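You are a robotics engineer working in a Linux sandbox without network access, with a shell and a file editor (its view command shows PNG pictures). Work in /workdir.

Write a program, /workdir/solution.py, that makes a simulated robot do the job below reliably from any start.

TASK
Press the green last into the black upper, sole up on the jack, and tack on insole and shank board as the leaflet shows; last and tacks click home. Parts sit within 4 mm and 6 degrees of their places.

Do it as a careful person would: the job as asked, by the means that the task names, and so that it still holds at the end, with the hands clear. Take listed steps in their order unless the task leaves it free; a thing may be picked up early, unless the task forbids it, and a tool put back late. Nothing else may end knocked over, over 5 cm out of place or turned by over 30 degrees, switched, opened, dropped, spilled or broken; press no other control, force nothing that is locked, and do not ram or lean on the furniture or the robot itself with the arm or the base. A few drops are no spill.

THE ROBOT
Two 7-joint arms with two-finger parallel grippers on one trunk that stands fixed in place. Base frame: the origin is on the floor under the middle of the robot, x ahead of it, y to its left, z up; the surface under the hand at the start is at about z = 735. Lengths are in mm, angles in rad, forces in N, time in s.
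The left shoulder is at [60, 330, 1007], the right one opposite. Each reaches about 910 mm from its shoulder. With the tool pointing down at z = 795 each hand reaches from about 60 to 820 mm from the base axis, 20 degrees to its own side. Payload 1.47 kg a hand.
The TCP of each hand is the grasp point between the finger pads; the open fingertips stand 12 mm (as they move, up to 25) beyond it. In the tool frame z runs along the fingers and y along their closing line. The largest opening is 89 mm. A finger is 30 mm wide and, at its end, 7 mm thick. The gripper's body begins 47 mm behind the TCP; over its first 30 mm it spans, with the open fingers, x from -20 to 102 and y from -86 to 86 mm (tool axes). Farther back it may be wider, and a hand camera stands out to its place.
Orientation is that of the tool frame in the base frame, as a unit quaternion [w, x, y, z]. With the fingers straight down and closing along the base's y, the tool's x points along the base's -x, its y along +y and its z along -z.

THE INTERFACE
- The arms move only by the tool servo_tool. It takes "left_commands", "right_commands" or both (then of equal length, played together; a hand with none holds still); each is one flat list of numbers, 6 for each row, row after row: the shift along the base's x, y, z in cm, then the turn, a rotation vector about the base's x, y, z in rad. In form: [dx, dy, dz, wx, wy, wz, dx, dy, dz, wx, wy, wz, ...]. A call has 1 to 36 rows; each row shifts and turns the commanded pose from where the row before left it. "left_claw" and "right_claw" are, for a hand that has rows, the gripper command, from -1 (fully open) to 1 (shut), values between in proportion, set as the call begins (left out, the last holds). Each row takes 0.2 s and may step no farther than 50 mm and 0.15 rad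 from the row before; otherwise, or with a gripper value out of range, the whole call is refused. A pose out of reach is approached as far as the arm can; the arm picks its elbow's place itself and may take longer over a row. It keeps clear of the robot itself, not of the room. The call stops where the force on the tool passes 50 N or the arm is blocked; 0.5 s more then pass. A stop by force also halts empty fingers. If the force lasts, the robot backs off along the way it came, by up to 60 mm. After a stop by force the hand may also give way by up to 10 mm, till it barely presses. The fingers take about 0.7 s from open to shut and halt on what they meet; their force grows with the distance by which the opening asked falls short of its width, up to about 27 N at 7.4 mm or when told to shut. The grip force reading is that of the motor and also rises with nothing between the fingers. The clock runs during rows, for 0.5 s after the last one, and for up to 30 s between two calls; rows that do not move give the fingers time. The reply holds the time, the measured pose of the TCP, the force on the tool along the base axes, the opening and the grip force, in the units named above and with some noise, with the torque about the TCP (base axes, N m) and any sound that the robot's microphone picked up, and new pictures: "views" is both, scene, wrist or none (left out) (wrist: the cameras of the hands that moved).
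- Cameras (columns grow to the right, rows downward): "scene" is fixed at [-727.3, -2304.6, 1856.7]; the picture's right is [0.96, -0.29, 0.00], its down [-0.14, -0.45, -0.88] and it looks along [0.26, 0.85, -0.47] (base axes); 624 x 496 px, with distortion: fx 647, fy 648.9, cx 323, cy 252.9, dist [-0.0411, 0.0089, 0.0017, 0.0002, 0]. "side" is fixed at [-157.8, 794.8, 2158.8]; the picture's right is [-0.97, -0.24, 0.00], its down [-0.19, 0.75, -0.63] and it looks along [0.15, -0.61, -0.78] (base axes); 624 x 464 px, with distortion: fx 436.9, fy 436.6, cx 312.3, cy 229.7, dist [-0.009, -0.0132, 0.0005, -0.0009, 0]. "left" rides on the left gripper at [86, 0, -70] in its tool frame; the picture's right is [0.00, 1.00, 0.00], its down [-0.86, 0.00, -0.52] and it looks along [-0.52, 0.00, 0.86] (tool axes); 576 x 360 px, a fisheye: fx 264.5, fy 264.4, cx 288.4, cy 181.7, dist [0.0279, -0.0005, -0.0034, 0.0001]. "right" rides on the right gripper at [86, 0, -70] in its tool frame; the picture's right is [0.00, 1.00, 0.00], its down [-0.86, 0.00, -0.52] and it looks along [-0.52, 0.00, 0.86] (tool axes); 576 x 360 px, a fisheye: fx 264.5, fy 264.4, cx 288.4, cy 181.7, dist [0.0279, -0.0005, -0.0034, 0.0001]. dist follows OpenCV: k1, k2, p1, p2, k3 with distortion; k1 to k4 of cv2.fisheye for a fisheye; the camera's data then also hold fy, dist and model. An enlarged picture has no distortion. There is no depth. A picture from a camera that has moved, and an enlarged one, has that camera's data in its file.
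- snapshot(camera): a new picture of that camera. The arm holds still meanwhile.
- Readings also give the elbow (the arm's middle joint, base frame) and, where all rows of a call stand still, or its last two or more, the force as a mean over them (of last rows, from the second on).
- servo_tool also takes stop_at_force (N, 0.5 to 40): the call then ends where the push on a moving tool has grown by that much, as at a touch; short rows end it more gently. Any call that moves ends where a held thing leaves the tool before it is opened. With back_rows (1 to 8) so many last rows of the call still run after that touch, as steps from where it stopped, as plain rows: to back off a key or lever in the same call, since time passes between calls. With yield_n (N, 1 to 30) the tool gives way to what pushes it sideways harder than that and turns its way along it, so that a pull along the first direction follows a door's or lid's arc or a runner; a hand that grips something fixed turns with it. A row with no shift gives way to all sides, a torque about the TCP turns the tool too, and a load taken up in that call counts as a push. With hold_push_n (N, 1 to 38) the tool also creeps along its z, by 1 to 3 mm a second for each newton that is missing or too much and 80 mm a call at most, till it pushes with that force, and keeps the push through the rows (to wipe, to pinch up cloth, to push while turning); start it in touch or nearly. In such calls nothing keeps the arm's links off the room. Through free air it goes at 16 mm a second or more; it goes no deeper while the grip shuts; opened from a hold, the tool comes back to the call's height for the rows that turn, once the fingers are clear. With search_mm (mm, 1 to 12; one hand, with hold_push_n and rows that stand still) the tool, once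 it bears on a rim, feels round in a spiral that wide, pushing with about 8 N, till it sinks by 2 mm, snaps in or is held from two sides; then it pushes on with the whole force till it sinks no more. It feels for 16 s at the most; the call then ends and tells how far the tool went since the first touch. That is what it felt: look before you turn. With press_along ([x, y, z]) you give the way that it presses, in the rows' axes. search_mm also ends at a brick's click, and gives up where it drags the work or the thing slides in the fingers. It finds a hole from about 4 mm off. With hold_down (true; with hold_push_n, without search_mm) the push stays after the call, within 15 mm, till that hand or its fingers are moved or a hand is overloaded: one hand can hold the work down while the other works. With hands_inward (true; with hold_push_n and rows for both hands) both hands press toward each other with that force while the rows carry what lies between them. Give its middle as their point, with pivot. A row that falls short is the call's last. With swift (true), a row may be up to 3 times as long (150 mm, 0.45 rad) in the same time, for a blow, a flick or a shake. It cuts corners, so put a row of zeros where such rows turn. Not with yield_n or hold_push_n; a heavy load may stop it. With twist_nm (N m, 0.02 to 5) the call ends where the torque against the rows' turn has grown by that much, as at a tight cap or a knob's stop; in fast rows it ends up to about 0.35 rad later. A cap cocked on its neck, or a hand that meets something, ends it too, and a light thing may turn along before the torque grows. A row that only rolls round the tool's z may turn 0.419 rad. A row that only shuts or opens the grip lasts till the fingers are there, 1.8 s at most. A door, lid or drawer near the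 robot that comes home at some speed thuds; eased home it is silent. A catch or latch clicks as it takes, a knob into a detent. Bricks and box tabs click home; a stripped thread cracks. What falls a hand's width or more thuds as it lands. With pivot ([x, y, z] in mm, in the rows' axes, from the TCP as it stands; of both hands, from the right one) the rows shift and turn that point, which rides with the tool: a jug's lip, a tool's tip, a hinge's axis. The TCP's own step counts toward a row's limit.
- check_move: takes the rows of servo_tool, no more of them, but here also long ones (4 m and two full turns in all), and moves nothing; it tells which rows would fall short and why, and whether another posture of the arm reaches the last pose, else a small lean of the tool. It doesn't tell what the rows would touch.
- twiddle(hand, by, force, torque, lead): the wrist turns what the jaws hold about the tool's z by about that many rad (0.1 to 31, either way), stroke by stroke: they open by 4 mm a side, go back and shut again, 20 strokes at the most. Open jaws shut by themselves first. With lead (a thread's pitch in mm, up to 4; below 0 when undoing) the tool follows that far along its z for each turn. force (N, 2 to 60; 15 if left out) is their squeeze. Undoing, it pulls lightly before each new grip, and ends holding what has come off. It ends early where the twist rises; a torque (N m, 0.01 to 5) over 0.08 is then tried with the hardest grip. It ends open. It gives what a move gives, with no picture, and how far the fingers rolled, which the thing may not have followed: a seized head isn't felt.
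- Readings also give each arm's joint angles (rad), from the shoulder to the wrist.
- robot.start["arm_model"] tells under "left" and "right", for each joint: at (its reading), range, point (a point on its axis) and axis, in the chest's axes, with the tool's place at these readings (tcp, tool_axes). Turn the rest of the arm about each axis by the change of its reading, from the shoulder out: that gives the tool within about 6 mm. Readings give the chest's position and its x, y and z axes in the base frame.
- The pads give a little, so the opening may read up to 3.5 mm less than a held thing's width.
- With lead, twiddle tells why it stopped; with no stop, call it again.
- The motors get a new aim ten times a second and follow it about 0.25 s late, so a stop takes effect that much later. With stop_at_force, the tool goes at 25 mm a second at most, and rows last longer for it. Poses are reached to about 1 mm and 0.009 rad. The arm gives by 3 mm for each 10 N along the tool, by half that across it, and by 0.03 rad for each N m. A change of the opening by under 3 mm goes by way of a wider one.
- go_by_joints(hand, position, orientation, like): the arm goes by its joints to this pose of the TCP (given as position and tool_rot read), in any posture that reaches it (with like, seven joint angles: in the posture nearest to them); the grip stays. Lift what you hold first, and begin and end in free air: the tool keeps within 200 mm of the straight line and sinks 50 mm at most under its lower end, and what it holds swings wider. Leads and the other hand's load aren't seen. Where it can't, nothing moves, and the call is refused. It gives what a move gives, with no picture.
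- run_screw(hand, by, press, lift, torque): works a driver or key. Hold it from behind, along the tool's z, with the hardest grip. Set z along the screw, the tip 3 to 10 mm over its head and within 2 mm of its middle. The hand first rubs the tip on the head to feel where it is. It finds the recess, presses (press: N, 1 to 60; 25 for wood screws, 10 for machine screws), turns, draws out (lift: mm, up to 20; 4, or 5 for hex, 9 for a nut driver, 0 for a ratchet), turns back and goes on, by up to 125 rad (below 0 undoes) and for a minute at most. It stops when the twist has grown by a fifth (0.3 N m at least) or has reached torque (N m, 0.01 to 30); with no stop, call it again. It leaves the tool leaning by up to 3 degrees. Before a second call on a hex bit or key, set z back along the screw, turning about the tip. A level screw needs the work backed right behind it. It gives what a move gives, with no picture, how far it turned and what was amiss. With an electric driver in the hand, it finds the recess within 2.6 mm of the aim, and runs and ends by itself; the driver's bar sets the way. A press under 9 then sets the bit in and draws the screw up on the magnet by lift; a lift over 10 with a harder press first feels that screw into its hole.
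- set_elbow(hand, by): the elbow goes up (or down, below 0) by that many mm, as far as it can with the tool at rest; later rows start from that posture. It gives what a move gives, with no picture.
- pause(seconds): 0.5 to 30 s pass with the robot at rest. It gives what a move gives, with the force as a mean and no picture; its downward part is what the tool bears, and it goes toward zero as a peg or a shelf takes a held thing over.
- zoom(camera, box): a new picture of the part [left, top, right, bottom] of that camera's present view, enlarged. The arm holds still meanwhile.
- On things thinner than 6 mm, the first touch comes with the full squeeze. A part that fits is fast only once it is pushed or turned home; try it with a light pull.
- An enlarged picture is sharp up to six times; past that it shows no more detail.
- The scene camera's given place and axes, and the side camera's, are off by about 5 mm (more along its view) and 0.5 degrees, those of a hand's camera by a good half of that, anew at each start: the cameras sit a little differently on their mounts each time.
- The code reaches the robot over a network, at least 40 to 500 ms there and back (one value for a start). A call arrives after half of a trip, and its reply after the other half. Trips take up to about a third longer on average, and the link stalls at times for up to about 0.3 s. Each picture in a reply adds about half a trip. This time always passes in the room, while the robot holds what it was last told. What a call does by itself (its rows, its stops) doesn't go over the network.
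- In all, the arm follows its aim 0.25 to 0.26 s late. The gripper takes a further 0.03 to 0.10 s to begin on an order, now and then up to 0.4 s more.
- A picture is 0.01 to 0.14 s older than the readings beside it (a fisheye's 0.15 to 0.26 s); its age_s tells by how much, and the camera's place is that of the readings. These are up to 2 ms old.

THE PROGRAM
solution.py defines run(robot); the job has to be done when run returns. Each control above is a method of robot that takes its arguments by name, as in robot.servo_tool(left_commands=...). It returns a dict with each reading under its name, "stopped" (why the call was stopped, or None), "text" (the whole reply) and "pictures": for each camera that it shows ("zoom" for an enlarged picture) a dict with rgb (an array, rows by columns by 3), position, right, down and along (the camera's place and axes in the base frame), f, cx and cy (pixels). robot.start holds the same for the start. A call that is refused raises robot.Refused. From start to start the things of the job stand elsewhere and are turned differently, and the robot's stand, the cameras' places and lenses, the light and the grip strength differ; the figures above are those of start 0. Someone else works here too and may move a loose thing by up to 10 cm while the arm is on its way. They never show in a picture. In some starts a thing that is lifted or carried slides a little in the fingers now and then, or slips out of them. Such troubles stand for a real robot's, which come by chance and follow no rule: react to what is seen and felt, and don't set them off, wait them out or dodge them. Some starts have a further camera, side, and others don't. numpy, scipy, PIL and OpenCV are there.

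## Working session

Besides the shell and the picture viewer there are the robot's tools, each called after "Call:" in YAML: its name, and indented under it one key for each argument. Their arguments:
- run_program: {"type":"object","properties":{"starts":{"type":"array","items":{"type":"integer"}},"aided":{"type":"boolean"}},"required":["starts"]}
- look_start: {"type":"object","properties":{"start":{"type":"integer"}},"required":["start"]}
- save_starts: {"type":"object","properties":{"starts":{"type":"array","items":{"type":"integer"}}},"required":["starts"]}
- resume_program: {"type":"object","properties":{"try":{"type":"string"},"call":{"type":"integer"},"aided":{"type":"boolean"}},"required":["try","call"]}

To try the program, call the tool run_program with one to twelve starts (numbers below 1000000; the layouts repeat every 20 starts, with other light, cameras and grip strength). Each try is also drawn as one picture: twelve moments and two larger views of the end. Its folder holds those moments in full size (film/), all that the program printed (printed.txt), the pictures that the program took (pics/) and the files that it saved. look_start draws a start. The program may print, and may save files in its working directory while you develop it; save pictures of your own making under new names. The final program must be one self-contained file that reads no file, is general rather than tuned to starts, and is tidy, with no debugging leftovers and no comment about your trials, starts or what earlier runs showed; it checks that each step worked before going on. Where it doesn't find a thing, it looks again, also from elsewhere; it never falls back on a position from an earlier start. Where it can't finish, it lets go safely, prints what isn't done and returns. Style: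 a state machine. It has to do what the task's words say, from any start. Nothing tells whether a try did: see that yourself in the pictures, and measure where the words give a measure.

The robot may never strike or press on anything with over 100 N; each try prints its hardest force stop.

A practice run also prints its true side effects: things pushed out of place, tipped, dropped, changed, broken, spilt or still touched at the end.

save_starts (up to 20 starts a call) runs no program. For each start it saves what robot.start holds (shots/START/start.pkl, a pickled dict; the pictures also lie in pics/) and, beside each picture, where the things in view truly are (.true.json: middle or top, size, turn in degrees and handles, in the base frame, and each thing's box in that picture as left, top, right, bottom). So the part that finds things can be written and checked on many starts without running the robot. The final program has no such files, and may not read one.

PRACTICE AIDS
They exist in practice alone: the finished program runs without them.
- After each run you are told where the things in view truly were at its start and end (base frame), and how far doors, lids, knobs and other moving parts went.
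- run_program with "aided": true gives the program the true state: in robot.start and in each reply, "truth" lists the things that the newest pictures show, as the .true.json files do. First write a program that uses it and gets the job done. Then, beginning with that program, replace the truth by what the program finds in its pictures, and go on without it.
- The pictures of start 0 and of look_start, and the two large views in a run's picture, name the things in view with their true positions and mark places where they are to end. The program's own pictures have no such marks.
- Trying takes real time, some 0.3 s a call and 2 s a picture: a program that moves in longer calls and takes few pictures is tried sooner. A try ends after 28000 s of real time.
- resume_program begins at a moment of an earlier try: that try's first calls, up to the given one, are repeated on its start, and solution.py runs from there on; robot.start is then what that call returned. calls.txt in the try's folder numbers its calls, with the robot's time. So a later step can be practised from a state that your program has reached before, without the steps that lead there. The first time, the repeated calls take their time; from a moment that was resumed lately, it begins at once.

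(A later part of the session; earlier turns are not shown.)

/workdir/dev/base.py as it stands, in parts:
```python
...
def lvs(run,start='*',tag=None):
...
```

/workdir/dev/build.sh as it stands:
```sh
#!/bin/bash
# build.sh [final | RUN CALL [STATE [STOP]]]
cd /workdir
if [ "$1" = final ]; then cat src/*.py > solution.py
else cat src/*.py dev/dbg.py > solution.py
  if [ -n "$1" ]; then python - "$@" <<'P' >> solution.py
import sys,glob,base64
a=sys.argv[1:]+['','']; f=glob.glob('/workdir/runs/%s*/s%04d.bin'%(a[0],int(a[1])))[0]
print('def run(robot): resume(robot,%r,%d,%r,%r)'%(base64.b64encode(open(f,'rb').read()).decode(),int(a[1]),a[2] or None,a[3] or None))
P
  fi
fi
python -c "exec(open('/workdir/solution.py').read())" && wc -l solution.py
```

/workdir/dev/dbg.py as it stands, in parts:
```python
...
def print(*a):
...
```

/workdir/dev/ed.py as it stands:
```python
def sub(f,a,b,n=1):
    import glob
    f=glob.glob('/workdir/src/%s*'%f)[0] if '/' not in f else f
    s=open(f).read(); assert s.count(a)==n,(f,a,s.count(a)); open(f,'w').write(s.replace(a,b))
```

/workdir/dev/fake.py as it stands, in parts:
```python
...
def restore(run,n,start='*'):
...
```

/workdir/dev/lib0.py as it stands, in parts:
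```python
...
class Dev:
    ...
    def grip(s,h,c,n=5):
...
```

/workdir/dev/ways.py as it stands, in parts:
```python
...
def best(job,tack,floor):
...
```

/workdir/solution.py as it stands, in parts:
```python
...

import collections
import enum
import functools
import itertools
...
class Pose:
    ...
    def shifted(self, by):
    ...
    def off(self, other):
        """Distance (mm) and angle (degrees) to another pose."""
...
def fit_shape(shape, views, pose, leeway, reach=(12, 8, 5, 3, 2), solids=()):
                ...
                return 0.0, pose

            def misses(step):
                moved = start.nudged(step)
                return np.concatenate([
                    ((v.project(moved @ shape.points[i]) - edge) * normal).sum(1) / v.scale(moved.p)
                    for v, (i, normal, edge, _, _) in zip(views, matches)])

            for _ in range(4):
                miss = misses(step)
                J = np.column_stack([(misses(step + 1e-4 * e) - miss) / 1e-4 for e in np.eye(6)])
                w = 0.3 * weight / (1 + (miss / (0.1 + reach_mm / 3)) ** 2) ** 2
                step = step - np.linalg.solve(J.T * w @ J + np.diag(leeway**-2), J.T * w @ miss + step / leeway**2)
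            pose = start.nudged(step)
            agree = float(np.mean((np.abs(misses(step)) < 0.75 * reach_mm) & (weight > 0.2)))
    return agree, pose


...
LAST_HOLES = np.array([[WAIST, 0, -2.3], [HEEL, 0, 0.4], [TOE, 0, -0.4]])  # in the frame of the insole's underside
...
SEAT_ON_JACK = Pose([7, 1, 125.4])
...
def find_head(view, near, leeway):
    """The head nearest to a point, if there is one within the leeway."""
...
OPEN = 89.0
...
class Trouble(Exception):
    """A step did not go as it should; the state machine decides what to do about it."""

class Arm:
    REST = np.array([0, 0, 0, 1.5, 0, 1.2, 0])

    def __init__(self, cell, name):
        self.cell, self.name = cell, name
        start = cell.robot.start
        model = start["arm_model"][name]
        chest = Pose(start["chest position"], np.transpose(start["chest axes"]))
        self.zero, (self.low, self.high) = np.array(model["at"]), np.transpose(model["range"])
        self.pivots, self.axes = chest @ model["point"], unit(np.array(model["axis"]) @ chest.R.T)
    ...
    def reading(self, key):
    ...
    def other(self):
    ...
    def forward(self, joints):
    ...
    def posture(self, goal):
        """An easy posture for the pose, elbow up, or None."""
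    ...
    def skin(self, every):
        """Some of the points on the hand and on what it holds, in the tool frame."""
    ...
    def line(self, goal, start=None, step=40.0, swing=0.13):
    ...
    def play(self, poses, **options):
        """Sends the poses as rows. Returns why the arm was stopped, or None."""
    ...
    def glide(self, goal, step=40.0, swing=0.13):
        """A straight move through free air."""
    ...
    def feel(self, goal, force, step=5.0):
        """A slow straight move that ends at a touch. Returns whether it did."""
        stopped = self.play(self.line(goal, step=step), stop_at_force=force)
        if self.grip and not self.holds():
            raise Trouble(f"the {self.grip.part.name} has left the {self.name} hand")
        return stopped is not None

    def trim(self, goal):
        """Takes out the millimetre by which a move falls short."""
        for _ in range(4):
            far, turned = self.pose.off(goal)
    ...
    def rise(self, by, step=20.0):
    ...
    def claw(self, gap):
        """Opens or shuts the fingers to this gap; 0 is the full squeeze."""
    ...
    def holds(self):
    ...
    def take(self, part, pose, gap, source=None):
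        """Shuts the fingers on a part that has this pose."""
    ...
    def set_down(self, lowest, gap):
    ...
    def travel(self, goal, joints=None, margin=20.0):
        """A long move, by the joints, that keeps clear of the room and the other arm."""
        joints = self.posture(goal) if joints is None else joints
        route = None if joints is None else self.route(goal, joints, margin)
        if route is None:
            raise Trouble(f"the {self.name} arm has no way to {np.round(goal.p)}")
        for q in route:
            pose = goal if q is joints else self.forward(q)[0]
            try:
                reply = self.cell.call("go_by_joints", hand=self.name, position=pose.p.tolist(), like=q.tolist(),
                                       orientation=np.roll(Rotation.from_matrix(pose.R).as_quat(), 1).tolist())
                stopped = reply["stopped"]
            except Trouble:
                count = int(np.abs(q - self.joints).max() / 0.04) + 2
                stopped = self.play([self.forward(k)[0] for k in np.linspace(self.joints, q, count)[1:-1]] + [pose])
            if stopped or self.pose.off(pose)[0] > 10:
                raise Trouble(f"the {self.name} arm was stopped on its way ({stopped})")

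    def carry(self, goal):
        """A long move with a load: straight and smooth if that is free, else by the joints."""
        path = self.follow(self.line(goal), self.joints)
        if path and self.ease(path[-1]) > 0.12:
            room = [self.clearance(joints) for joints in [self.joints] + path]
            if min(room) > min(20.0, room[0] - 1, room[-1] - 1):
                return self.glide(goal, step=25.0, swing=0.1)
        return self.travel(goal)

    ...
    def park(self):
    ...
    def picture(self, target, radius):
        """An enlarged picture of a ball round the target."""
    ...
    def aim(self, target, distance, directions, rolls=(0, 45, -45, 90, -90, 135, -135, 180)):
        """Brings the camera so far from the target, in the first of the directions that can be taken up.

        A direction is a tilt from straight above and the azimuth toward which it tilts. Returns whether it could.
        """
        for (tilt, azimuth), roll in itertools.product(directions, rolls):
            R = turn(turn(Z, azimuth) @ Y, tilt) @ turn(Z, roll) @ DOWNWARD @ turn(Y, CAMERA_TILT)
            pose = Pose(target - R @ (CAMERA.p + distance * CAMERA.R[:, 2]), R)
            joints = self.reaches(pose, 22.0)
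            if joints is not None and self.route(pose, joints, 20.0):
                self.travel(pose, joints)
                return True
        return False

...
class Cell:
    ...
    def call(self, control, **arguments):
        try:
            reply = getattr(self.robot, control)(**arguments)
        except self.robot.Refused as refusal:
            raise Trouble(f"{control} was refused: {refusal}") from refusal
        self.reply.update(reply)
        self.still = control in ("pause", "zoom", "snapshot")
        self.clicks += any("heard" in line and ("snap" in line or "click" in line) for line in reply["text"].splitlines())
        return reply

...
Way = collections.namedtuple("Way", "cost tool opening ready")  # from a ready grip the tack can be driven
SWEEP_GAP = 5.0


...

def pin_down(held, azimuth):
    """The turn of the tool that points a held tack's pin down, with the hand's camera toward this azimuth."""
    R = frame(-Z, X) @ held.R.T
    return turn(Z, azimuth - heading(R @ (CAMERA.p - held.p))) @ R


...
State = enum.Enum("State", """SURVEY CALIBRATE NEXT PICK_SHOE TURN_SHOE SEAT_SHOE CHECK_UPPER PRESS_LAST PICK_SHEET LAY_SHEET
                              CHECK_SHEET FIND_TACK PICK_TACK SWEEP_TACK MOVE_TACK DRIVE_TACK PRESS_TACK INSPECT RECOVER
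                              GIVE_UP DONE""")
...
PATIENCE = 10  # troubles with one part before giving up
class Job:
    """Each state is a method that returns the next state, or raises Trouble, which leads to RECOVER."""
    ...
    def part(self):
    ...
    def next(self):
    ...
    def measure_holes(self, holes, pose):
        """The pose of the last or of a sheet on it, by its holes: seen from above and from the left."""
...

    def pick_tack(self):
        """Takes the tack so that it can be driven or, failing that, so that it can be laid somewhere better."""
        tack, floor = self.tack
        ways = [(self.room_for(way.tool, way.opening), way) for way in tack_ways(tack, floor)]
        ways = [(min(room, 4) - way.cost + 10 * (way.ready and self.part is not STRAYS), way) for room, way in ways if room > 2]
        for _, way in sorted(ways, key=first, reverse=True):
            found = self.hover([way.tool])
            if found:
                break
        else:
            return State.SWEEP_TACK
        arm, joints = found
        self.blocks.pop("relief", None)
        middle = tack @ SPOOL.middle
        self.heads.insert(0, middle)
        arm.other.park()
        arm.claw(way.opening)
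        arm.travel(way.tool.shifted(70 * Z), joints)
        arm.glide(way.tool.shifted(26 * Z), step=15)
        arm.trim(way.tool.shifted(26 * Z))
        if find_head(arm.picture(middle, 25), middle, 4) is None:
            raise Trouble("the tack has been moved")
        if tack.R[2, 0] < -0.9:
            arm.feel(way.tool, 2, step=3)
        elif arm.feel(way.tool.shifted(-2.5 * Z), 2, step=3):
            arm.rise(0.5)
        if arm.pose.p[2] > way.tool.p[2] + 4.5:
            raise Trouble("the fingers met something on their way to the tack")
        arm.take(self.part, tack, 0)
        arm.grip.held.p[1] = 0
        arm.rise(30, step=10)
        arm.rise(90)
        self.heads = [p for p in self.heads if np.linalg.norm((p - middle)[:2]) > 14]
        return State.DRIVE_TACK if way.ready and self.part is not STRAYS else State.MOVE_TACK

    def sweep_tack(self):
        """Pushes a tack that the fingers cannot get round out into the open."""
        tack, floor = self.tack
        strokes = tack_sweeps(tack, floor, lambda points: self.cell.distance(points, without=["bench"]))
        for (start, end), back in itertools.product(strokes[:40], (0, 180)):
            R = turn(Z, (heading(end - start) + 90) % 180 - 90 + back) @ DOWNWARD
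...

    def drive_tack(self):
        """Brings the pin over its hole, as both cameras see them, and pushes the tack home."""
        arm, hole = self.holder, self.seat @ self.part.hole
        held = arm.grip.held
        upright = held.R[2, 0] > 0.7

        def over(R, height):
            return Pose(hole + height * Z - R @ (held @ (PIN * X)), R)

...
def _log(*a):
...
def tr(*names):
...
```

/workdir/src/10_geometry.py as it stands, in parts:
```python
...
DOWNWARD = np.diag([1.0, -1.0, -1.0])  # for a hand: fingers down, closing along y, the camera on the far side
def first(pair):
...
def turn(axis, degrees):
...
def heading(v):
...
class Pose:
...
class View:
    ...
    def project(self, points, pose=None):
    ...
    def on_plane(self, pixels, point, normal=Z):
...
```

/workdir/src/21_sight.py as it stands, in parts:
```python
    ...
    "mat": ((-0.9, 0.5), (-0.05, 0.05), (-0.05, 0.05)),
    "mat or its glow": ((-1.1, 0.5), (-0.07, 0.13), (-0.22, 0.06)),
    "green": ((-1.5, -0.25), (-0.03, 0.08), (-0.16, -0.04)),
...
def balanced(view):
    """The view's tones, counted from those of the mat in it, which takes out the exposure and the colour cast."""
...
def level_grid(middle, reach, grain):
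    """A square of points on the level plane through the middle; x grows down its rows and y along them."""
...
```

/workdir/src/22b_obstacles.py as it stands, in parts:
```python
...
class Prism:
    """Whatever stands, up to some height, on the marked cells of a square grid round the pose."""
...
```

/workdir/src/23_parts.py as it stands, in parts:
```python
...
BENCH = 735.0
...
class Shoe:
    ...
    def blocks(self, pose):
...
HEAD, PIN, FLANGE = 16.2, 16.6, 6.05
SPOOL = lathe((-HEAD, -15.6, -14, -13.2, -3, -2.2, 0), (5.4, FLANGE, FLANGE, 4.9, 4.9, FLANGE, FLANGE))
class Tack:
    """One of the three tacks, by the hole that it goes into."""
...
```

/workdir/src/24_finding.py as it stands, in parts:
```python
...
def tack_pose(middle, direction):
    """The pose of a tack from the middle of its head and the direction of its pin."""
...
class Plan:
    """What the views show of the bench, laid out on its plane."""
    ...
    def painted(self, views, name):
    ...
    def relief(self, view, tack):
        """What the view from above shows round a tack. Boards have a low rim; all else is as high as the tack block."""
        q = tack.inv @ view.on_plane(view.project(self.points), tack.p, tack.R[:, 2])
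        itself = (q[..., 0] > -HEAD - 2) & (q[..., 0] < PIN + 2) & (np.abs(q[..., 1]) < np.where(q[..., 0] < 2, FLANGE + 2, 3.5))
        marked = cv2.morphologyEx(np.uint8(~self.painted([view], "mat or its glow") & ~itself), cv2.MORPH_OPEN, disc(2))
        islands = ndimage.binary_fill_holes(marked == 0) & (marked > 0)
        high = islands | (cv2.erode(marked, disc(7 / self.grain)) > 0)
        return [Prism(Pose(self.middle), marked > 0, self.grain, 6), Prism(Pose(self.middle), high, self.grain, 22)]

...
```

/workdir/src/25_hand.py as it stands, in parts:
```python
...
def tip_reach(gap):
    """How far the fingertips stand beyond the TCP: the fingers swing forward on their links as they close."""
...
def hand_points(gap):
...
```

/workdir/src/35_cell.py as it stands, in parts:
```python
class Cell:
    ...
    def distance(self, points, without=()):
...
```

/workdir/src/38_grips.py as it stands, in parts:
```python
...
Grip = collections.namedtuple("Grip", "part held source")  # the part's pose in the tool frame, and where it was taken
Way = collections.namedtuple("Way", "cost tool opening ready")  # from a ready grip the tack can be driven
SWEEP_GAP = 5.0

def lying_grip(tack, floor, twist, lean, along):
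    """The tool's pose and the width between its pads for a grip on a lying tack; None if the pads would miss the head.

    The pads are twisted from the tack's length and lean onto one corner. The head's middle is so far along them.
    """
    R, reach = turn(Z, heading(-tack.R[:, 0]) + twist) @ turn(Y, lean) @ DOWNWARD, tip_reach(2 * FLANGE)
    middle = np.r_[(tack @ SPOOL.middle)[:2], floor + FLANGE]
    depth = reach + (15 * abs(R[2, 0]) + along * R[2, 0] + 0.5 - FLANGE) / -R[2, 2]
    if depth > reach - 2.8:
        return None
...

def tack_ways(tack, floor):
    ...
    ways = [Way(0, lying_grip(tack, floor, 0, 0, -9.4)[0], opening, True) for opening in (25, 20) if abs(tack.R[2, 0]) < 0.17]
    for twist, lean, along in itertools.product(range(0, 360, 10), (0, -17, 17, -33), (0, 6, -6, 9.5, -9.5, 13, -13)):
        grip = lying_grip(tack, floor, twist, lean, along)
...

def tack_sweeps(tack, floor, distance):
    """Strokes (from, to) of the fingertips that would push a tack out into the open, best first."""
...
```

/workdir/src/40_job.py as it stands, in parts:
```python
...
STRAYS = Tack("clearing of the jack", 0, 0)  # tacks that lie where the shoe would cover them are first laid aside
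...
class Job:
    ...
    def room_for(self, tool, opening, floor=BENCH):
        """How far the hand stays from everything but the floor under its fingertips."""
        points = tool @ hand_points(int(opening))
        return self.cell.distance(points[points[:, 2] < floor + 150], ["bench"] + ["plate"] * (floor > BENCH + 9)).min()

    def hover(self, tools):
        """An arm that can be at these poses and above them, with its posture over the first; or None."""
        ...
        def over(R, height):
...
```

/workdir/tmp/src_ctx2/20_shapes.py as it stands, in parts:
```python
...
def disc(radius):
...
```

View /workdir/tmp/m.png

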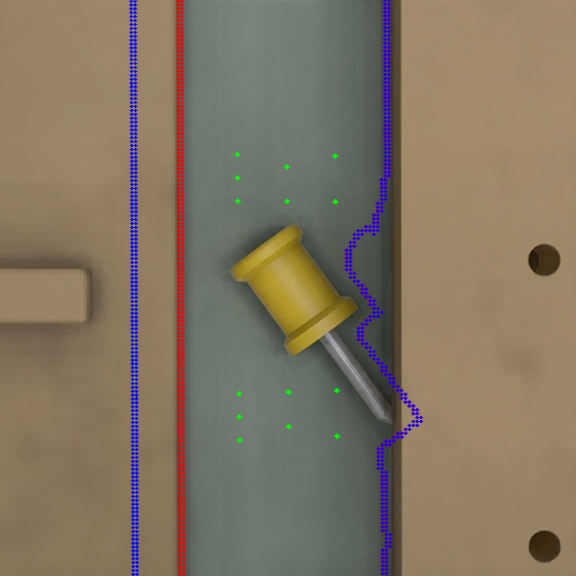

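```bash
cd /workdir && cat > tmp/t.py <<'P'
exec(open('/workdir/dev/fake.py').read())
V=[v for v in lvs(23,2) if v.n<=366][-3:]; w,z=V[0],V[1]
for v0 in (255,120):
  for u in list(range(160,200,10))+list(range(340,420,8)):
    p=z.on_plane([u,v0],735*Z); q=w.project(p).round().astype(int); print(u,balanced(w)[q[1],q[0]],end=' | ')
  print()
P
python tmp/t.py; grep -n -A6 "^def tones" src/20_shapes.py
```

```text
160 [-0.41  0.35 -0.22] | 170 [-0.5   0.32 -0.19] | 180 [-0.85  0.19 -0.11] | 190 [-0.66  0.03  0.01] | 340 [-1.08  0.04  0.03] | 348 [-1.1   0.01  0.01] | 356 [-1.17  0.03  0.02] | 364 [-1.17  0.03  0.03] | 372 [-1.2   0.04  0.01] | 380 [-1.25  0.07  0.01] | 388 [-1.33  0.17 -0.12] | 396 [-1.07  0.35 -0.34] | 404 [-0.33  0.33 -0.2 ] | 412 [-0.31  0.36 -0.23] | 
160 [-0.34  0.34 -0.23] | 170 [-0.44  0.31 -0.19] | 180 [-0.76  0.18 -0.1 ] | 190 [-0.55  0.    0.01] | 340 [-0.58  0.02  0.  ] | 348 [-0.67  0.01  0.01] | 356 [-0.78  0.01  0.01] | 364 [-0.83  0.    0.  ] | 372 [-0.91  0.01 -0.  ] | 380 [-0.99  0.04 -0.  ] | 388 [-1.17  0.15 -0.08] | 396 [-1.02  0.35 -0.29] | 404 [-0.29  0.34 -0.2 ] | 412 [-0.28  0.35 -0.24] | 
65:def tones(rgb):
66-    """Brightness, and red and blue against green, all as logarithms."""
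67-    log = np.log(cv2.GaussianBlur(rgb.astype(np.float32), (0, 0), 0.8) + 6)
68-    return np.dstack([log[..., 1], log[..., 0] - log[..., 1], log[..., 2] - log[..., 1]])
69-
70-
71-def likeness(view, mask, hidden, margin):
```

```bash
cd /workdir && python - <<'P'
exec(open('dev/ed.py').read())
sub('21','"mat or its glow": ((-1.1, 0.5)','"mat or its glow": ((-1.6, 0.5)')
sub('24','''        high = islands | (cv2.erode(marked, disc(7 / self.grain)) > 0)
''','''        sheets = cv2.morphologyEx(marked * (self.white | self.painted([view], "red")), cv2.MORPH_OPEN, disc(4))
        high = islands | (sheets > 0) | (cv2.erode(marked, disc(12 / self.grain)) > 0)
''')
sub('38','(0, -17, 17, -33), (0, 6, -6, 9.5, -9.5, 13, -13)','(0, -14, 14, -22, 22, -33), (0, 6, -6, 9, -9, 12.5, -12.5)')
P
python dev/ways.py; cat > tmp/t2.py <<'P'
__name__='x'
exec(open('/workdir/dev/ways.py').read())
job=restore(23,366,2); rng=np.random.default_rng(int(sys.argv[1]))
rects=[((400,-15),(135,82.5),6),((380,-150),(62,20),22),((385,-340),(155,140),6)]
def sd(p,c,h): o=np.abs(p[...,:2]-c)-h; return np.linalg.norm(np.maximum(o,0),axis=-1)+np.minimum(o.max(-1),0)
k=0
while k<16:
    m=np.array([rng.uniform(300,460),rng.choice([rng.uniform(-130,-97),rng.uniform(-200,-170),rng.uniform(67,100)]),741]); az=rng.uniform(0,360); tack=tack_pose(m,turn(Z,az)@X)
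    P=tack@Tack.points
    if min(sd(P,c,h).min() for c,h,_ in rects+[((405,154),(138,54),12)])<0: continue
    k+=1
    G=level_grid(np.r_[m[:2],BENCH],130,.6); D=[sd(G,c,h)-1 for c,h,_ in rects+[((405,154),(138,54),12)]]
    marked=np.min(D,0)<0; high=(D[1]<0)|(np.min(D,0)<-12); O=Pose(np.r_[m[:2],BENCH])
    job.blocks['relief']=[Prism(O,marked,.6,6),Prism(O,high,.6,22)]
    print(m[:2].round(),round(az),best(job,tack,BENCH))
P
python tmp/t2.py 1 > tmp/o1 & python tmp/t2.py 2 > tmp/o2; wait; cat tmp/o1 tmp/o2
```

```text
5 n8/1296 room 2.0 cost 3.0 open 31 twist 40 lean -14 ready False  7.3s
0 n24/1298 room 7.1 cost 3.1 open 41 twist 130 lean -0 ready False  5.8s
2 NONE 0
9 n383/1298 room 5.0 cost 2.0 open 45 twist 90 lean -0 ready False  8.2s
[ 386. -119.] 48 NONE 0
[ 310. -174.] 94 n61/1298 room 3.3 cost 2.9 open 39 twist 90 lean -0 ready False  8.3s
[ 434. -113.] 295 NONE 0
[ 301. -178.] 101 n49/1298 room 1.7 cost 1.6 open 17 twist -180 lean 22 ready False  9.0s
[ 360. -179.] 2 NONE 0
[360.  82.] 211 NONE 0
[ 434. -189.] 40 NONE 0
[321.  77.] 189 NONE 0
[358.  80.] 181 NONE 0
[ 303. -171.] 159 n177/1298 room 4.9 cost 0.4 open 24 twist 0 lean -0 ready False  9.4s
[333.  77.] 360 NONE 0
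[ 422. -187.] 172 n2/1298 room 1.6 cost 3.0 open 45 twist 100 lean 14 ready False  8.2s
[398.  89.] 205 NONE 0
[ 419. -109.] 155 NONE 0
[ 366. -115.] 8 n4/1298 room 1.6 cost 3.1 open 45 twist 80 lean 14 ready False  8.8s
[426.  90.] 9 NONE 0
[ 324. -116.] 348 n4/1298 room 1.6 cost 3.1 open 45 twist 100 lean 14 ready False  7.3s
[ 370. -182.] 179 n2/1298 room 1.9 cost 3.1 open 45 twist 90 lean 22 ready False  7.3s
[ 411. -119.] 14 n2/1298 room 1.6 cost 3.2 open 45 twist 80 lean 14 ready False  9.2s
[ 412. -115.] 139 n4/1298 room 1.5 cost 3.7 open 41 twist 130 lean -22 ready False  9.0s
[ 456. -177.] 62 n73/1298 room 4.0 cost 3.3 open 39 twist 90 lean 14 ready False  9.0s
[ 316. -185.] 337 NONE 0
[ 420. -181.] 347 n2/1298 room 1.6 cost 3.7 open 45 twist 110 lean -22 ready False  8.2s
[ 362. -118.] 53 NONE 0
[ 334. -115.] 327 NONE 0
[ 454. -128.] 277 n172/1298 room 4.2 cost 2.2 open 45 twist 90 lean -0 ready False  8.7s
[310.  89.] 312 NONE 0
[ 455. -129.] 69 n39/1298 room 3.8 cost 3.0 open 30 twist 150 lean -22 ready False  8.2s
[ 368. -120.] 55 NONE 0
[ 383. -108.] 318 NONE 0
[ 339. -187.] 336 NONE 0
[ 373. -121.] 21 n4/1298 room 2.0 cost 3.5 open 45 twist 70 lean 14 ready False  8.5s
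```

```bash
cd /workdir && python - <<'P'
exec(open('dev/ed.py').read())
s=open('src/38_grips.py').read()
a=s.index('def lying_grip'); b=s.index('def tack_sweeps')
s=s[:a]+'''def lying_grip(tack, floor, twist, lean, along, lift):
    """A grip on a lying tack: the tool's pose, the width between its pads, and how high their edge passes the head.

    The pads are twisted from the tack's length and lean onto one corner, which is lifted so far off the floor.
    The head's middle is so far along them.
    """
    R, reach = turn(Z, heading(-tack.R[:, 0]) + twist) @ turn(Y, lean) @ DOWNWARD, tip_reach(2 * FLANGE)
    middle = np.r_[(tack @ SPOOL.middle)[:2], floor + FLANGE]
    edge = FLANGE + (15 * abs(R[2, 0]) + along * R[2, 0] + lift - FLANGE) / -R[2, 2]
    tool = Pose(middle - R @ [along, 0, reach + edge - FLANGE], R)
    x, y, z = (tool.inv @ tack @ Tack.points).T
    y = np.r_[0, y[(np.abs(x) < 17) & (z < reach + 4)]]
    return tool @ Pose((y.max() + y.min()) / 2 * Y), np.ptp(y), edge


def tack_ways(tack, floor):
    """The grips on a tack that stands in its block or lies on a floor of this height. Ready ones come first."""
    if tack.R[2, 0] < -0.9:
        for yaw in (0, 45, -45, 90, -90):
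            yield Way(abs(yaw) / 90, Pose(tack.p + (2.5 + tip_reach(2 * FLANGE)) * Z, turn(Z, yaw) @ DOWNWARD), 26, 12, True)
        return
    if abs(tack.R[2, 0]) < 0.17:
        yield from (Way(0, lying_grip(tack, floor, 0, 0, -9.4, 0.5)[0], opening, 12, True) for opening in (25, 20))
    for twist, lean, along, lift in itertools.product(
            range(0, 360, 10), (0, -12, 12, -22, 22, -33), (0, 5, -5, 9, -9, 12.5, -12.5), (0.5, 2.5, 4.5, 6.5)):
        tool, width, edge = lying_grip(tack, floor, twist, lean, along, lift)
        askew = abs((twist + 90) % 180 - 90)
        cost = (np.interp(askew, (0, 30, 60, 90), (0, 2, 3, 2)) + abs(lean) / 30 + abs(along) / 30
                + np.interp(edge, (2.5, 5, 7), (0, 1.5, 5)) * np.interp(askew, (0, 90), (1, 0.3)))
        if edge < 7:
            yield from (Way(cost + (12 - spare) / 12, tool, width + spare, width, False) for spare in (12, 6))


'''+s[b:]
s=s.replace('"cost tool opening ready")  # from','"cost tool opening width ready")  # from')
open('src/38_grips.py','w').write(s)
sub('24','marked > 0, self.grain, 6)','marked > 0, self.grain, 4.5)')
sub('40','''        points = tool @ hand_points(int(opening))
        return self.cell.distance(points[points[:, 2] < floor + 150], ["bench"] + ["plate"] * (floor > BENCH + 9)).min()
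''','''        points, without = tool @ hand_points(int(opening)), ["bench"] + ["plate"] * (floor > BENCH + 9)
        room = self.cell.distance(points[points[:, 2] < floor + 26], without).min()
        return room if room < 1 else self.cell.distance(points, without).min()

    def choose_way(self, tack, floor):
        """The best grip for which there is room, with the arm for it and its posture over the tack; or None.

        After troubles the choice is a little random, so that the same one is not made over and over.
        """
        def cost(way):
            return way.cost - 10 * (way.ready and self.part is not STRAYS) + np.random.rand() * self.troubles[self.part] / 3

        best = np.inf, None
        for least, way in sorted(((cost(way), way) for way in tack_ways(tack, floor)), key=first):
            if least >= best[0]:
                break
            room = self.room_for(way.tool, way.opening, floor)
            room = room if room < 1.2 else min(room, self.room_for(way.tool, way.width, floor) + 0.5, 4)
            found = room >= 1.2 and least + 4 - room < best[0] and self.hover([way.tool])
            if found:
                best = least + 4 - room, (way, *found)
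        return best[1]
''')
P
cat > dev/ways.py <<'P'
exec(open('/workdir/dev/fake.py').read())
import time
def best(job,tack,floor):
    t=time.time(); r=job.choose_way(tack,floor)
    if r is None: return 'NONE %.1fs'%(time.time()-t)
    w=r[0]; low=(w.tool@hand_points(int(w.width)))[:,2].min()-floor
    return 'room %.1f cost %.1f open %.0f twist %.0f lean %.0f low %.1f ready %s  %.1fs'%(job.room_for(w.tool,w.opening,floor),w.cost,w.opening,(heading(w.tool.R[:,0])-heading(-tack.R[:,0])+180)%360-180,np.degrees(np.arcsin(-w.tool.R[2,0])),low,w.ready,time.time()-t)
if __name__=='__main__':
  for s,n in((5,77),(0,78),(2,366),(9,419)):
    job=restore(23,n,s); tack,floor=job.tack
    V=[v for v in lvs(23,s) if v.n<=n][-3:]; v=V[0]
    job.blocks['relief']=Plan([v],np.r_[(tack@SPOOL.middle)[:2],BENCH],130,.6).relief(v,tack)
    print(s,best(job,tack,floor))
P
sed -i 's/Prism(O,marked,.6,6)/Prism(O,marked,.6,4.5)/; s/^job=restore(23,366,2);/job=restore(23,366,2); job.blocks.pop("shoe"); job.blocks.pop(TACKS[0]);/' tmp/t2.py
python dev/ways.py; python tmp/t2.py 1 > tmp/o1 & python tmp/t2.py 2 > tmp/o2; wait; cat tmp/o1 tmp/o2
```

```text
5 room 2.7 cost 2.9 open 32 twist 40 lean -12 low 0.3 ready False  8.8s
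0 room 7.1 cost 3.1 open 41 twist 130 lean -0 low 0.6 ready False  5.3s
2 room 3.0 cost 3.8 open 32 twist 50 lean -12 low 2.3 ready False  9.5s
9 room 8.5 cost 2.2 open 45 twist 90 lean -0 low 0.9 ready False  3.0s
[ 386. -119.] 48 room 3.5 cost 3.3 open 37 twist 40 lean 12 low 2.4 ready False  9.2s
[ 310. -174.] 94 room 4.8 cost 2.9 open 39 twist 90 lean -0 low 0.9 ready False  5.0s
[ 434. -113.] 295 room 3.0 cost 3.5 open 30 twist 150 lean 12 low 2.3 ready False  12.1s
[ 301. -178.] 101 room 2.5 cost 1.6 open 17 twist 0 lean -12 low 2.5 ready False  6.9s
[ 360. -179.] 2 room 3.1 cost 3.7 open 45 twist 90 lean -0 low 6.9 ready False  10.5s
[360.  82.] 211 room 3.1 cost 4.8 open 32 twist 60 lean -33 low 2.2 ready False  12.1s
[ 434. -189.] 40 room 2.9 cost 4.6 open 39 twist 80 lean -0 low 6.9 ready False  12.7s
[321.  77.] 189 room 5.3 cost 4.1 open 45 twist 80 lean -33 low 2.6 ready False  8.2s
[358.  80.] 181 room 3.9 cost 3.5 open 45 twist 90 lean -33 low 0.5 ready False  7.2s
[ 303. -171.] 159 room 4.9 cost 0.4 open 24 twist 0 lean -0 low 0.5 ready False  3.2s
[333.  77.] 360 room 5.4 cost 3.7 open 45 twist -90 lean -33 low 2.5 ready False  7.7s
[ 422. -187.] 172 room 3.0 cost 4.1 open 45 twist 100 lean -0 low 6.9 ready False  11.3s
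[398.  89.] 205 room 1.6 cost 3.5 open 45 twist -110 lean -12 low 0.8 ready False  11.6s
[ 419. -109.] 155 room 3.4 cost 4.5 open 45 twist 110 lean -0 low 6.9 ready False  10.3s
[ 366. -115.] 8 room 3.4 cost 3.3 open 45 twist 80 lean 12 low 2.8 ready False  6.8s
[426.  90.] 9 room 3.6 cost 3.3 open 45 twist 80 lean -12 low 2.8 ready False  6.3s
[ 324. -116.] 348 room 3.2 cost 3.3 open 45 twist 100 lean 12 low 2.8 ready False  10.8s
[ 370. -182.] 179 room 3.5 cost 3.5 open 45 twist 90 lean -0 low 6.9 ready False  10.3s
[ 411. -119.] 14 room 2.2 cost 3.3 open 45 twist 80 lean 12 low 2.8 ready False  10.0s
[ 412. -115.] 139 room 3.7 cost 3.8 open 41 twist 130 lean -12 low 2.5 ready False  10.1s
[ 456. -177.] 62 room 4.2 cost 3.2 open 45 twist 90 lean -12 low 2.8 ready False  7.6s
[ 316. -185.] 337 room 2.6 cost 3.9 open 45 twist 100 lean -0 low 6.9 ready False  11.5s
[ 420. -181.] 347 room 3.3 cost 4.2 open 45 twist 100 lean -0 low 6.9 ready False  11.8s
[ 362. -118.] 53 room 2.3 cost 3.3 open 37 twist 40 lean 12 low 2.4 ready False  11.8s
[ 334. -115.] 327 room 3.2 cost 4.1 open 34 twist 120 lean 12 low 2.4 ready False  10.9s
[ 454. -128.] 277 room 4.9 cost 2.2 open 45 twist 90 lean -0 low 0.9 ready False  3.7s
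[310.  89.] 312 room 2.7 cost 5.6 open 37 twist 140 lean -0 low 6.5 ready False  13.5s
[ 455. -129.] 69 room 2.3 cost 1.5 open 25 twist 170 lean -12 low 0.4 ready False  6.1s
[ 368. -120.] 55 room 1.2 cost 3.0 open 33 twist 30 lean 12 low 2.3 ready False  10.3s
[ 383. -108.] 318 room 1.9 cost 3.5 open 41 twist 130 lean 12 low 0.5 ready False  10.6s
[ 339. -187.] 336 room 1.3 cost 3.8 open 45 twist -70 lean 12 low 2.8 ready False  11.7s
[ 373. -121.] 21 room 2.5 cost 3.5 open 45 twist 70 lean 12 low 0.8 ready False  11.3s
```

```bash
cd /workdir && python - <<'P'
exec(open('dev/ed.py').read())
def cut(f,a,b,new=''):
    import glob
    f=glob.glob('/workdir/src/%s*'%f)[0]; s=open(f).read(); i=s.index(a); j=s.index(b,i); open(f,'w').write(s[:i]+new+s[j:])
open('dev/ed.py','a').write('''def cut(f,a,b,new=''):
    "replace from a up to (not including) b"
    import glob
    f=glob.glob('/workdir/src/%s*'%f)[0]; s=open(f).read(); assert s.count(a)==1,(a,s.count(a)); i=s.index(a); j=s.index(b,i); open(f,'w').write(s[:i]+new+s[j:])
''')
cut('38','def tack_sweeps','def pin_down')
sub('38','SWEEP_GAP = 5.0\n','')
sub('40','PICK_TACK SWEEP_TACK MOVE_TACK','PICK_TACK MOVE_TACK')
cut('40','    def pick_tack(self):','    def drive_tack(self):','''    def pick_tack(self):
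        """Takes the tack so that it can be driven or, failing that, so that it can be laid somewhere better."""
        tack, floor = self.tack
        choice, middle = self.choose_way(tack, floor), tack @ SPOOL.middle
        self.blocks.pop("relief", None)
        if choice is None:
            raise Trouble("the fingers cannot get at the tack")
        way, arm, joints = choice
        arm.other.park()
        arm.claw(way.opening)
        arm.travel(way.tool.shifted(70 * Z), joints)
        arm.glide(way.tool.shifted(26 * Z), step=15)
        arm.trim(way.tool.shifted(26 * Z))
        if find_head(arm.picture(middle, 25), middle, 6) is None:
            raise Trouble("the tack has been moved")
        if tack.R[2, 0] < -0.9:
            arm.feel(way.tool, 2, step=3)
        elif arm.feel(way.tool.shifted(-2.5 * Z), 2, step=3):
            arm.rise(0.5 + tip_reach(way.width) - tip_reach(way.opening))
        if arm.pose.p[2] > way.tool.p[2] + 4.5:
            raise Trouble("the fingers met something on their way to the tack")
        arm.take(self.part, tack, 0)
        if way.ready:
            arm.grip.held.p[1] = 0
        arm.rise(30, step=10)
        arm.rise(90)
        self.heads = [p for p in self.heads if np.linalg.norm((p - middle)[:2]) > 14]
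        return State.DRIVE_TACK if way.ready and self.part is not STRAYS else State.MOVE_TACK

    def move_tack(self):
        """Lays the tack on a bare part of the bench, turned so that it can be taken ready for driving."""
        arm = self.holder
        held, source = arm.grip.held, arm.grip.source
        room = ndimage.distance_transform_edt(self.plan.mat) * self.plan.grain
        spots = self.plan.points[::3, ::3][room[::3, ::3] > 30] + FLANGE * Z
        worth = np.minimum(room[::3, ::3][room[::3, ::3] > 30], 55) - np.linalg.norm(spots - source.p, axis=1) / 25
        free = (self.cell.distance(spots, without=["bench"]) > 55) & (cdist(spots, self.heads + [source.p]).min(1) > 50)
        for spot, yaw in itertools.product(spots[free][np.argsort(-worth[free])][:120:3], (180, 135, 225, 90, 270)):
            tack = tack_pose(spot, turn(Z, yaw) @ X)
            R = turn(Z, yaw - heading(source.R[:, 0])) @ (source @ held.inv).R
            tool = Pose(np.r_[(tack.p - R @ held.p)[:2], BENCH - (arm.skin(1) @ R[2]).min()], R)
            again = next(tack_ways(tack, BENCH)).tool
            if (min(self.room_for(tool, arm.gap + 14), self.room_for(again, 26)) > 20 and self.hover([again])
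                    and all(arm.posture(tool.shifted(up * Z)) is not None for up in (0, 70))):
                break
        else:
            raise Trouble("there is no bare place for the tack")
        arm.travel(tool.shifted(70 * Z))
        arm.glide(tool.shifted(20 * Z), step=15)
        arm.set_down(tool.shifted(-3 * Z), arm.gap + 14)
        self.heads.insert(0, spot)
        self.troubles[self.part] += 0.5
        return State.FIND_TACK if self.troubles[self.part] < PATIENCE else State.GIVE_UP

''')
sub('30','''class Arm:
''','''class Refusal(Trouble):
    """The robot would not make a move."""


class Arm:
''')
sub('35','raise Trouble(f"{control} was refused','raise Refusal(f"{control} was refused')
sub('30','''        stopped = self.play(self.line(goal, step=step), stop_at_force=force)
        if self.grip and not self.holds():
            raise Trouble(f"the {self.grip.part.name} has left the {self.name} hand")
        return stopped is not None
''','''        stopped = self.play(self.line(goal, step=step), stop_at_force=force)
        if self.grip and not self.holds():
            raise Trouble(f"the {self.grip.part.name} has left the {self.name} hand")
        if not stopped and self.pose.off(goal)[0] > 3:  # it still pushes, with too little force for a stop
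            self.play([self.pose.shifted(self.pose.p - goal.p)])
            return True
        return stopped is not None
''')
sub('30','''        for _ in range(4):
            far, turned = self.pose.off(goal)
''','''        if max(self.pose.off(goal)) > 3:
            self.glide(goal, step=8, swing=0.04)
        for _ in range(3):
            far, turned = self.pose.off(goal)
''')
cut('30','        for q in route:\n','    def carry(self','''        for q in route:
            self.leap(q, goal if q is joints else None)

    def leap(self, joints, pose=None, splits=2):
        """One move by the joints, or several shorter ones if the robot finds no way for it."""
        pose = pose or self.forward(joints)[0]
        try:
            reply = self.cell.call("go_by_joints", hand=self.name, position=pose.p.tolist(), like=joints.tolist(),
                                   orientation=np.roll(Rotation.from_matrix(pose.R).as_quat(), 1).tolist())
        except Refusal:
            if not splits:
                raise
            self.leap((self.joints + joints) / 2, None, splits - 1)
            self.leap(joints, pose, splits - 1)
        else:
            if reply["stopped"] or self.pose.off(pose)[0] > 10:
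                raise Trouble(f"the {self.name} arm was stopped on its way ({reply['stopped']})")

''')
sub('30','''                self.travel(pose, joints)
                return True
''','''                with contextlib.suppress(Refusal):
                    self.travel(pose, joints)
                    return True
''')
sub('10','import collections\n','import collections\nimport contextlib\n')
P
dev/build.sh 023_start3 163 && cat >> solution.py <<'P'
def _exp(self):
    arm, seat = self.right, self.jack @ SEAT_ON_JACK
    def st(t):
        self.cell.call('pause',seconds=0.6); _log(t,arm.pose.p,arm.reading('wrist_force'))
    def look():
        arm.claw(OPEN); P=self.measure_holes(LAST_HOLES, seat); tr('moulded upper','tack-holed last')
        V=self.left.look(seat @ [0,0,-20],150,260,[(75,90),(65,90)]); self.left.park(); arm.claw(0); return P
    P=look()
    for x,base in ((-45,seat),(-45,P),(-70,P),(10,P),(60,P)):
        tool = base @ Pose([x, 0, tip_reach(0)], DOWNWARD)
        arm.carry(tool.shifted(45 * Z)); c=self.cell.clicks
        for f in (5,8,8):
            arm.feel(tool.shifted(-12*Z),f,step=5 if f==5 else 2); st('x%d f%d'%(x,f))
            if self.cell.clicks>c: break
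        arm.rise(50)
        if self.cell.clicks>c: break
    look()
    return State.DONE
Job.press_last=_exp
P
```

```text
1977 solution.py
```

Call:
resume_program:
  try: "runs/023_start3"
  call: 163
  aided: true

```text
start 3: the program ran to its end; ended at 948 s after 297 calls; force stops 0; side effects: none; picture: runs/024_start3/film.png
truly, at the start (base frame, mm): moulded upper middle [555.0, 139.0, 773.0], turned -1.0 degrees; punched insole middle [508.0, -123.0, 750.0], turned 2.0 degrees; shank board middle [456.0, -215.0, 750.0], turned 2.0 degrees; tack-holed last middle [547.0, 260.0, 777.0], turned -1.0 degrees; insole tack middle [423.0, -282.0, 741.0], turned 35.0 degrees; insole tack middle [613.0, -308.0, 741.0], turned 162.0 degrees; insole tack middle [657.0, -289.0, 741.0], turned 63.0 degrees; steel shank strip middle [460.0, -388.0, 750.0], turned 0.0 degrees; tack block middle [530.0, -300.0, 746.0], turned -90.0 degrees; chestnut lift middle [420.0, -475.0, 752.0], turned 0.0 degrees; insole rest middle [509.0, -158.0, 742.0], turned -88.0 degrees; cork filler middle [585.0, -388.0, 751.0], turned 0.0 degrees; ribbed heel tip middle [498.0, -475.0, 753.0], turned -90.0 degrees; tan lift middle [574.0, -475.0, 752.0], turned 0.0 degrees; soling parts board middle [535.0, -490.0, 742.0], turned -90.0 degrees
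truly, at the end (base frame, mm): moulded upper middle [560.0, 3.0, 821.0], turned -2.0 degrees; punched insole middle [508.0, -123.0, 750.0], turned 2.0 degrees; shank board middle [456.0, -215.0, 750.0], turned 2.0 degrees; tack-holed last middle [560.0, 2.0, 817.0], turned -2.0 degrees; insole tack middle [423.0, -282.0, 741.0], turned 35.0 degrees; insole tack middle [613.0, -308.0, 741.0], turned 162.0 degrees; insole tack middle [657.0, -289.0, 741.0], turned 63.0 degrees; steel shank strip middle [460.0, -388.0, 750.0], turned 0.0 degrees; chestnut lift middle [420.0, -475.0, 752.0], turned 0.0 degrees; ribbed heel tip middle [498.0, -475.0, 753.0], turned -90.0 degrees; tack block middle [530.0, -300.0, 746.0], turned -90.0 degrees; cork filler middle [585.0, -388.0, 751.0], turned 0.0 degrees; soling parts board middle [535.0, -490.0, 742.0], turned -90.0 degrees; tan lift middle [574.0, -475.0, 752.0], turned 0.0 degrees; left-foot leather outsole middle [535.0, -579.0, 751.0], turned 0.0 degrees; insole rest middle [509.0, -158.0, 742.0], turned -88.0 degrees
[171] SURVEY: the holes of the last do not show where they should
[204] PICK_SHOE: the last is not where it was seen
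[226] PICK_SHOE: the last is not where it was seen
[257] PICK_SHOE: the last is not where it was seen
[289] PICK_SHOE: the last is not where it was seen
[311] PICK_SHOE: the last is not where it was seen
[342] PICK_SHOE: the last is not where it was seen
[374] PICK_SHOE: the last is not where it was seen
[396] PICK_SHOE: the last is not where it was seen
[427] PICK_SHOE: the last is not where it was seen
[459] PICK_SHOE: the last is not where it was seen
[459] not done: last, insole, shank board, waist tack, heel tack, toe tack
```

```bash
cd /workdir; cat runs/024*/log.txt
```

```text
   [171] fit_holes n5 [562.8   2.6 860.1] r[ 0.   2.7 -5. ] miss 1.24
>> SURVEY: the holes of the last do not show where they should
171 t349 RECOVER last
172 t352 PICK_SHOE last
   [204] fit_shape 0.20 mid [576.2   4.5 778.5] [575.4   2.2 821.5] r[ 3.4  1.1 -4.3]
   [204] fit_shape 0.12 mid [585.   13.4 777.7] [588.2  10.3 820.6] r[  3.8  -5.7 176.8]
   [204] fit_shape 0.07 mid [605.   44.1 785.5] [633.1  75.3 775.5] r[-36.2 -89.5 117.3]
   truth tack-holed last [560.0, 2.0, 817.0] -2.0 1
>> PICK_SHOE: the last is not where it was seen
204 t411 RECOVER last
205 t424 PICK_SHOE last
   truth tack-holed last [560.0, 2.0, 817.0] -2.0 1
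>> PICK_SHOE: the last is not where it was seen
226 t459 RECOVER last
226 t459 PICK_SHOE last
   [257] fit_shape 0.11 mid [536.2  35.  780. ] [510.6   0.6 775.2] r[-80.5  25.2 -28.2]
   [257] fit_shape 0.17 mid [590.   12.8 778.3] [590.4  11.8 821.4] r[  1.9   2.7 -22.1]
   [257] fit_shape 0.07 mid [603.8  39.6 788.7] [632.4  69.2 775.7] r[-39.1 -83.5 121.7]
   truth tack-holed last [560.0, 2.0, 817.0] -2.0 1
>> PICK_SHOE: the last is not where it was seen
257 t523 RECOVER last
258 t533 PICK_SHOE last
   [289] fit_shape 0.18 mid [577.1   5.1 778. ] [575.9   2.5 821.1] r[ 3.9  0.5 -5.2]
   [289] fit_shape 0.12 mid [583.3  13.4 777.3] [584.8   7.4 820. ] r[  0.3 -12.  178.2]
   [289] fit_shape 0.15 mid [542.4  28.5 781.1] [518.2  -6.7 775.4] r[-80.4  21.8 -28.4]
   truth tack-holed last [560.0, 2.0, 817.0] -2.0 1
>> PICK_SHOE: the last is not where it was seen
289 t589 RECOVER last
290 t596 PICK_SHOE last
   truth tack-holed last [560.0, 2.0, 817.0] -2.0 1
>> PICK_SHOE: the last is not where it was seen
311 t631 RECOVER last
311 t631 PICK_SHOE last
   [342] fit_shape 0.16 mid [534.7  31.3 780.4] [510.2  -3.9 775.4] r[-80.9  23.1 -27.7]
   [342] fit_shape 0.17 mid [587.9   6.6 777.5] [586.5  10.1 820.5] r[ -3.7  -0.5 -17.2]
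   [342] fit_shape 0.06 mid [606.6  40.2 785.4] [635.   71.1 775.5] r[-37.2 -89.2 117.1]
   truth tack-holed last [560.0, 2.0, 817.0] -2.0 1
>> PICK_SHOE: the last is not where it was seen
342 t696 RECOVER last
343 t706 PICK_SHOE last
   [374] fit_shape 0.21 mid [576.6   5.7 779. ] [576.4   1.  821.8] r[ 6.6  2.  -4.7]
   [374] fit_shape 0.08 mid [603.9  54.6 788.2] [630.2  86.1 774.9] r[-36.7 -85.7 125.4]
   [374] fit_shape 0.09 mid [585.    4.3 776.9] [585.4   4.9 820. ] r[ -2.1   2.  173.6]
   truth tack-holed last [560.0, 2.0, 817.0] -2.0 1
>> PICK_SHOE: the last is not where it was seen
374 t763 RECOVER last
375 t772 PICK_SHOE last
   truth tack-holed last [560.0, 2.0, 817.0] -2.0 1
>> PICK_SHOE: the last is not where it was seen
396 t807 RECOVER last
396 t807 PICK_SHOE last
   [427] fit_shape 0.17 mid [531.1  33.5 778.6] [505.6  -1.  774.5] r[-82.2  23.7 -29.9]
   [427] fit_shape 0.16 mid [584.9   8.8 778. ] [583.9  12.1 821. ] r[ -3.5  -0.2 -19.2]
   [427] fit_shape 0.14 mid [596.6  -8.5 777.6] [595.4  -8.2 820.7] r[ -4.9   1.  164.3]
   truth tack-holed last [560.0, 2.0, 817.0] -2.0 1
>> PICK_SHOE: the last is not where it was seen
427 t870 RECOVER last
428 t879 PICK_SHOE last
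   [459] fit_shape 0.25 mid [577.1   0.2 783. ] [565.7   6.8 824.1] r[ -7.7 -13.9  -6.1]
   [459] fit_shape 0.11 mid [583.3  11.9 777.2] [584.8   8.4 820.1] r[  0.3  -6.6 177.3]
   [459] fit_shape 0.13 mid [543.   28.4 780.8] [518.8  -6.8 775.4] r[-80.8  21.9 -28.5]
   truth tack-holed last [560.0, 2.0, 817.0] -2.0 1
>> PICK_SHOE: the last is not where it was seen
459 t937 RECOVER last
459 t937 GIVE_UP last
>> not done: last, insole, shank board, waist tack, heel tack, toe tack
```

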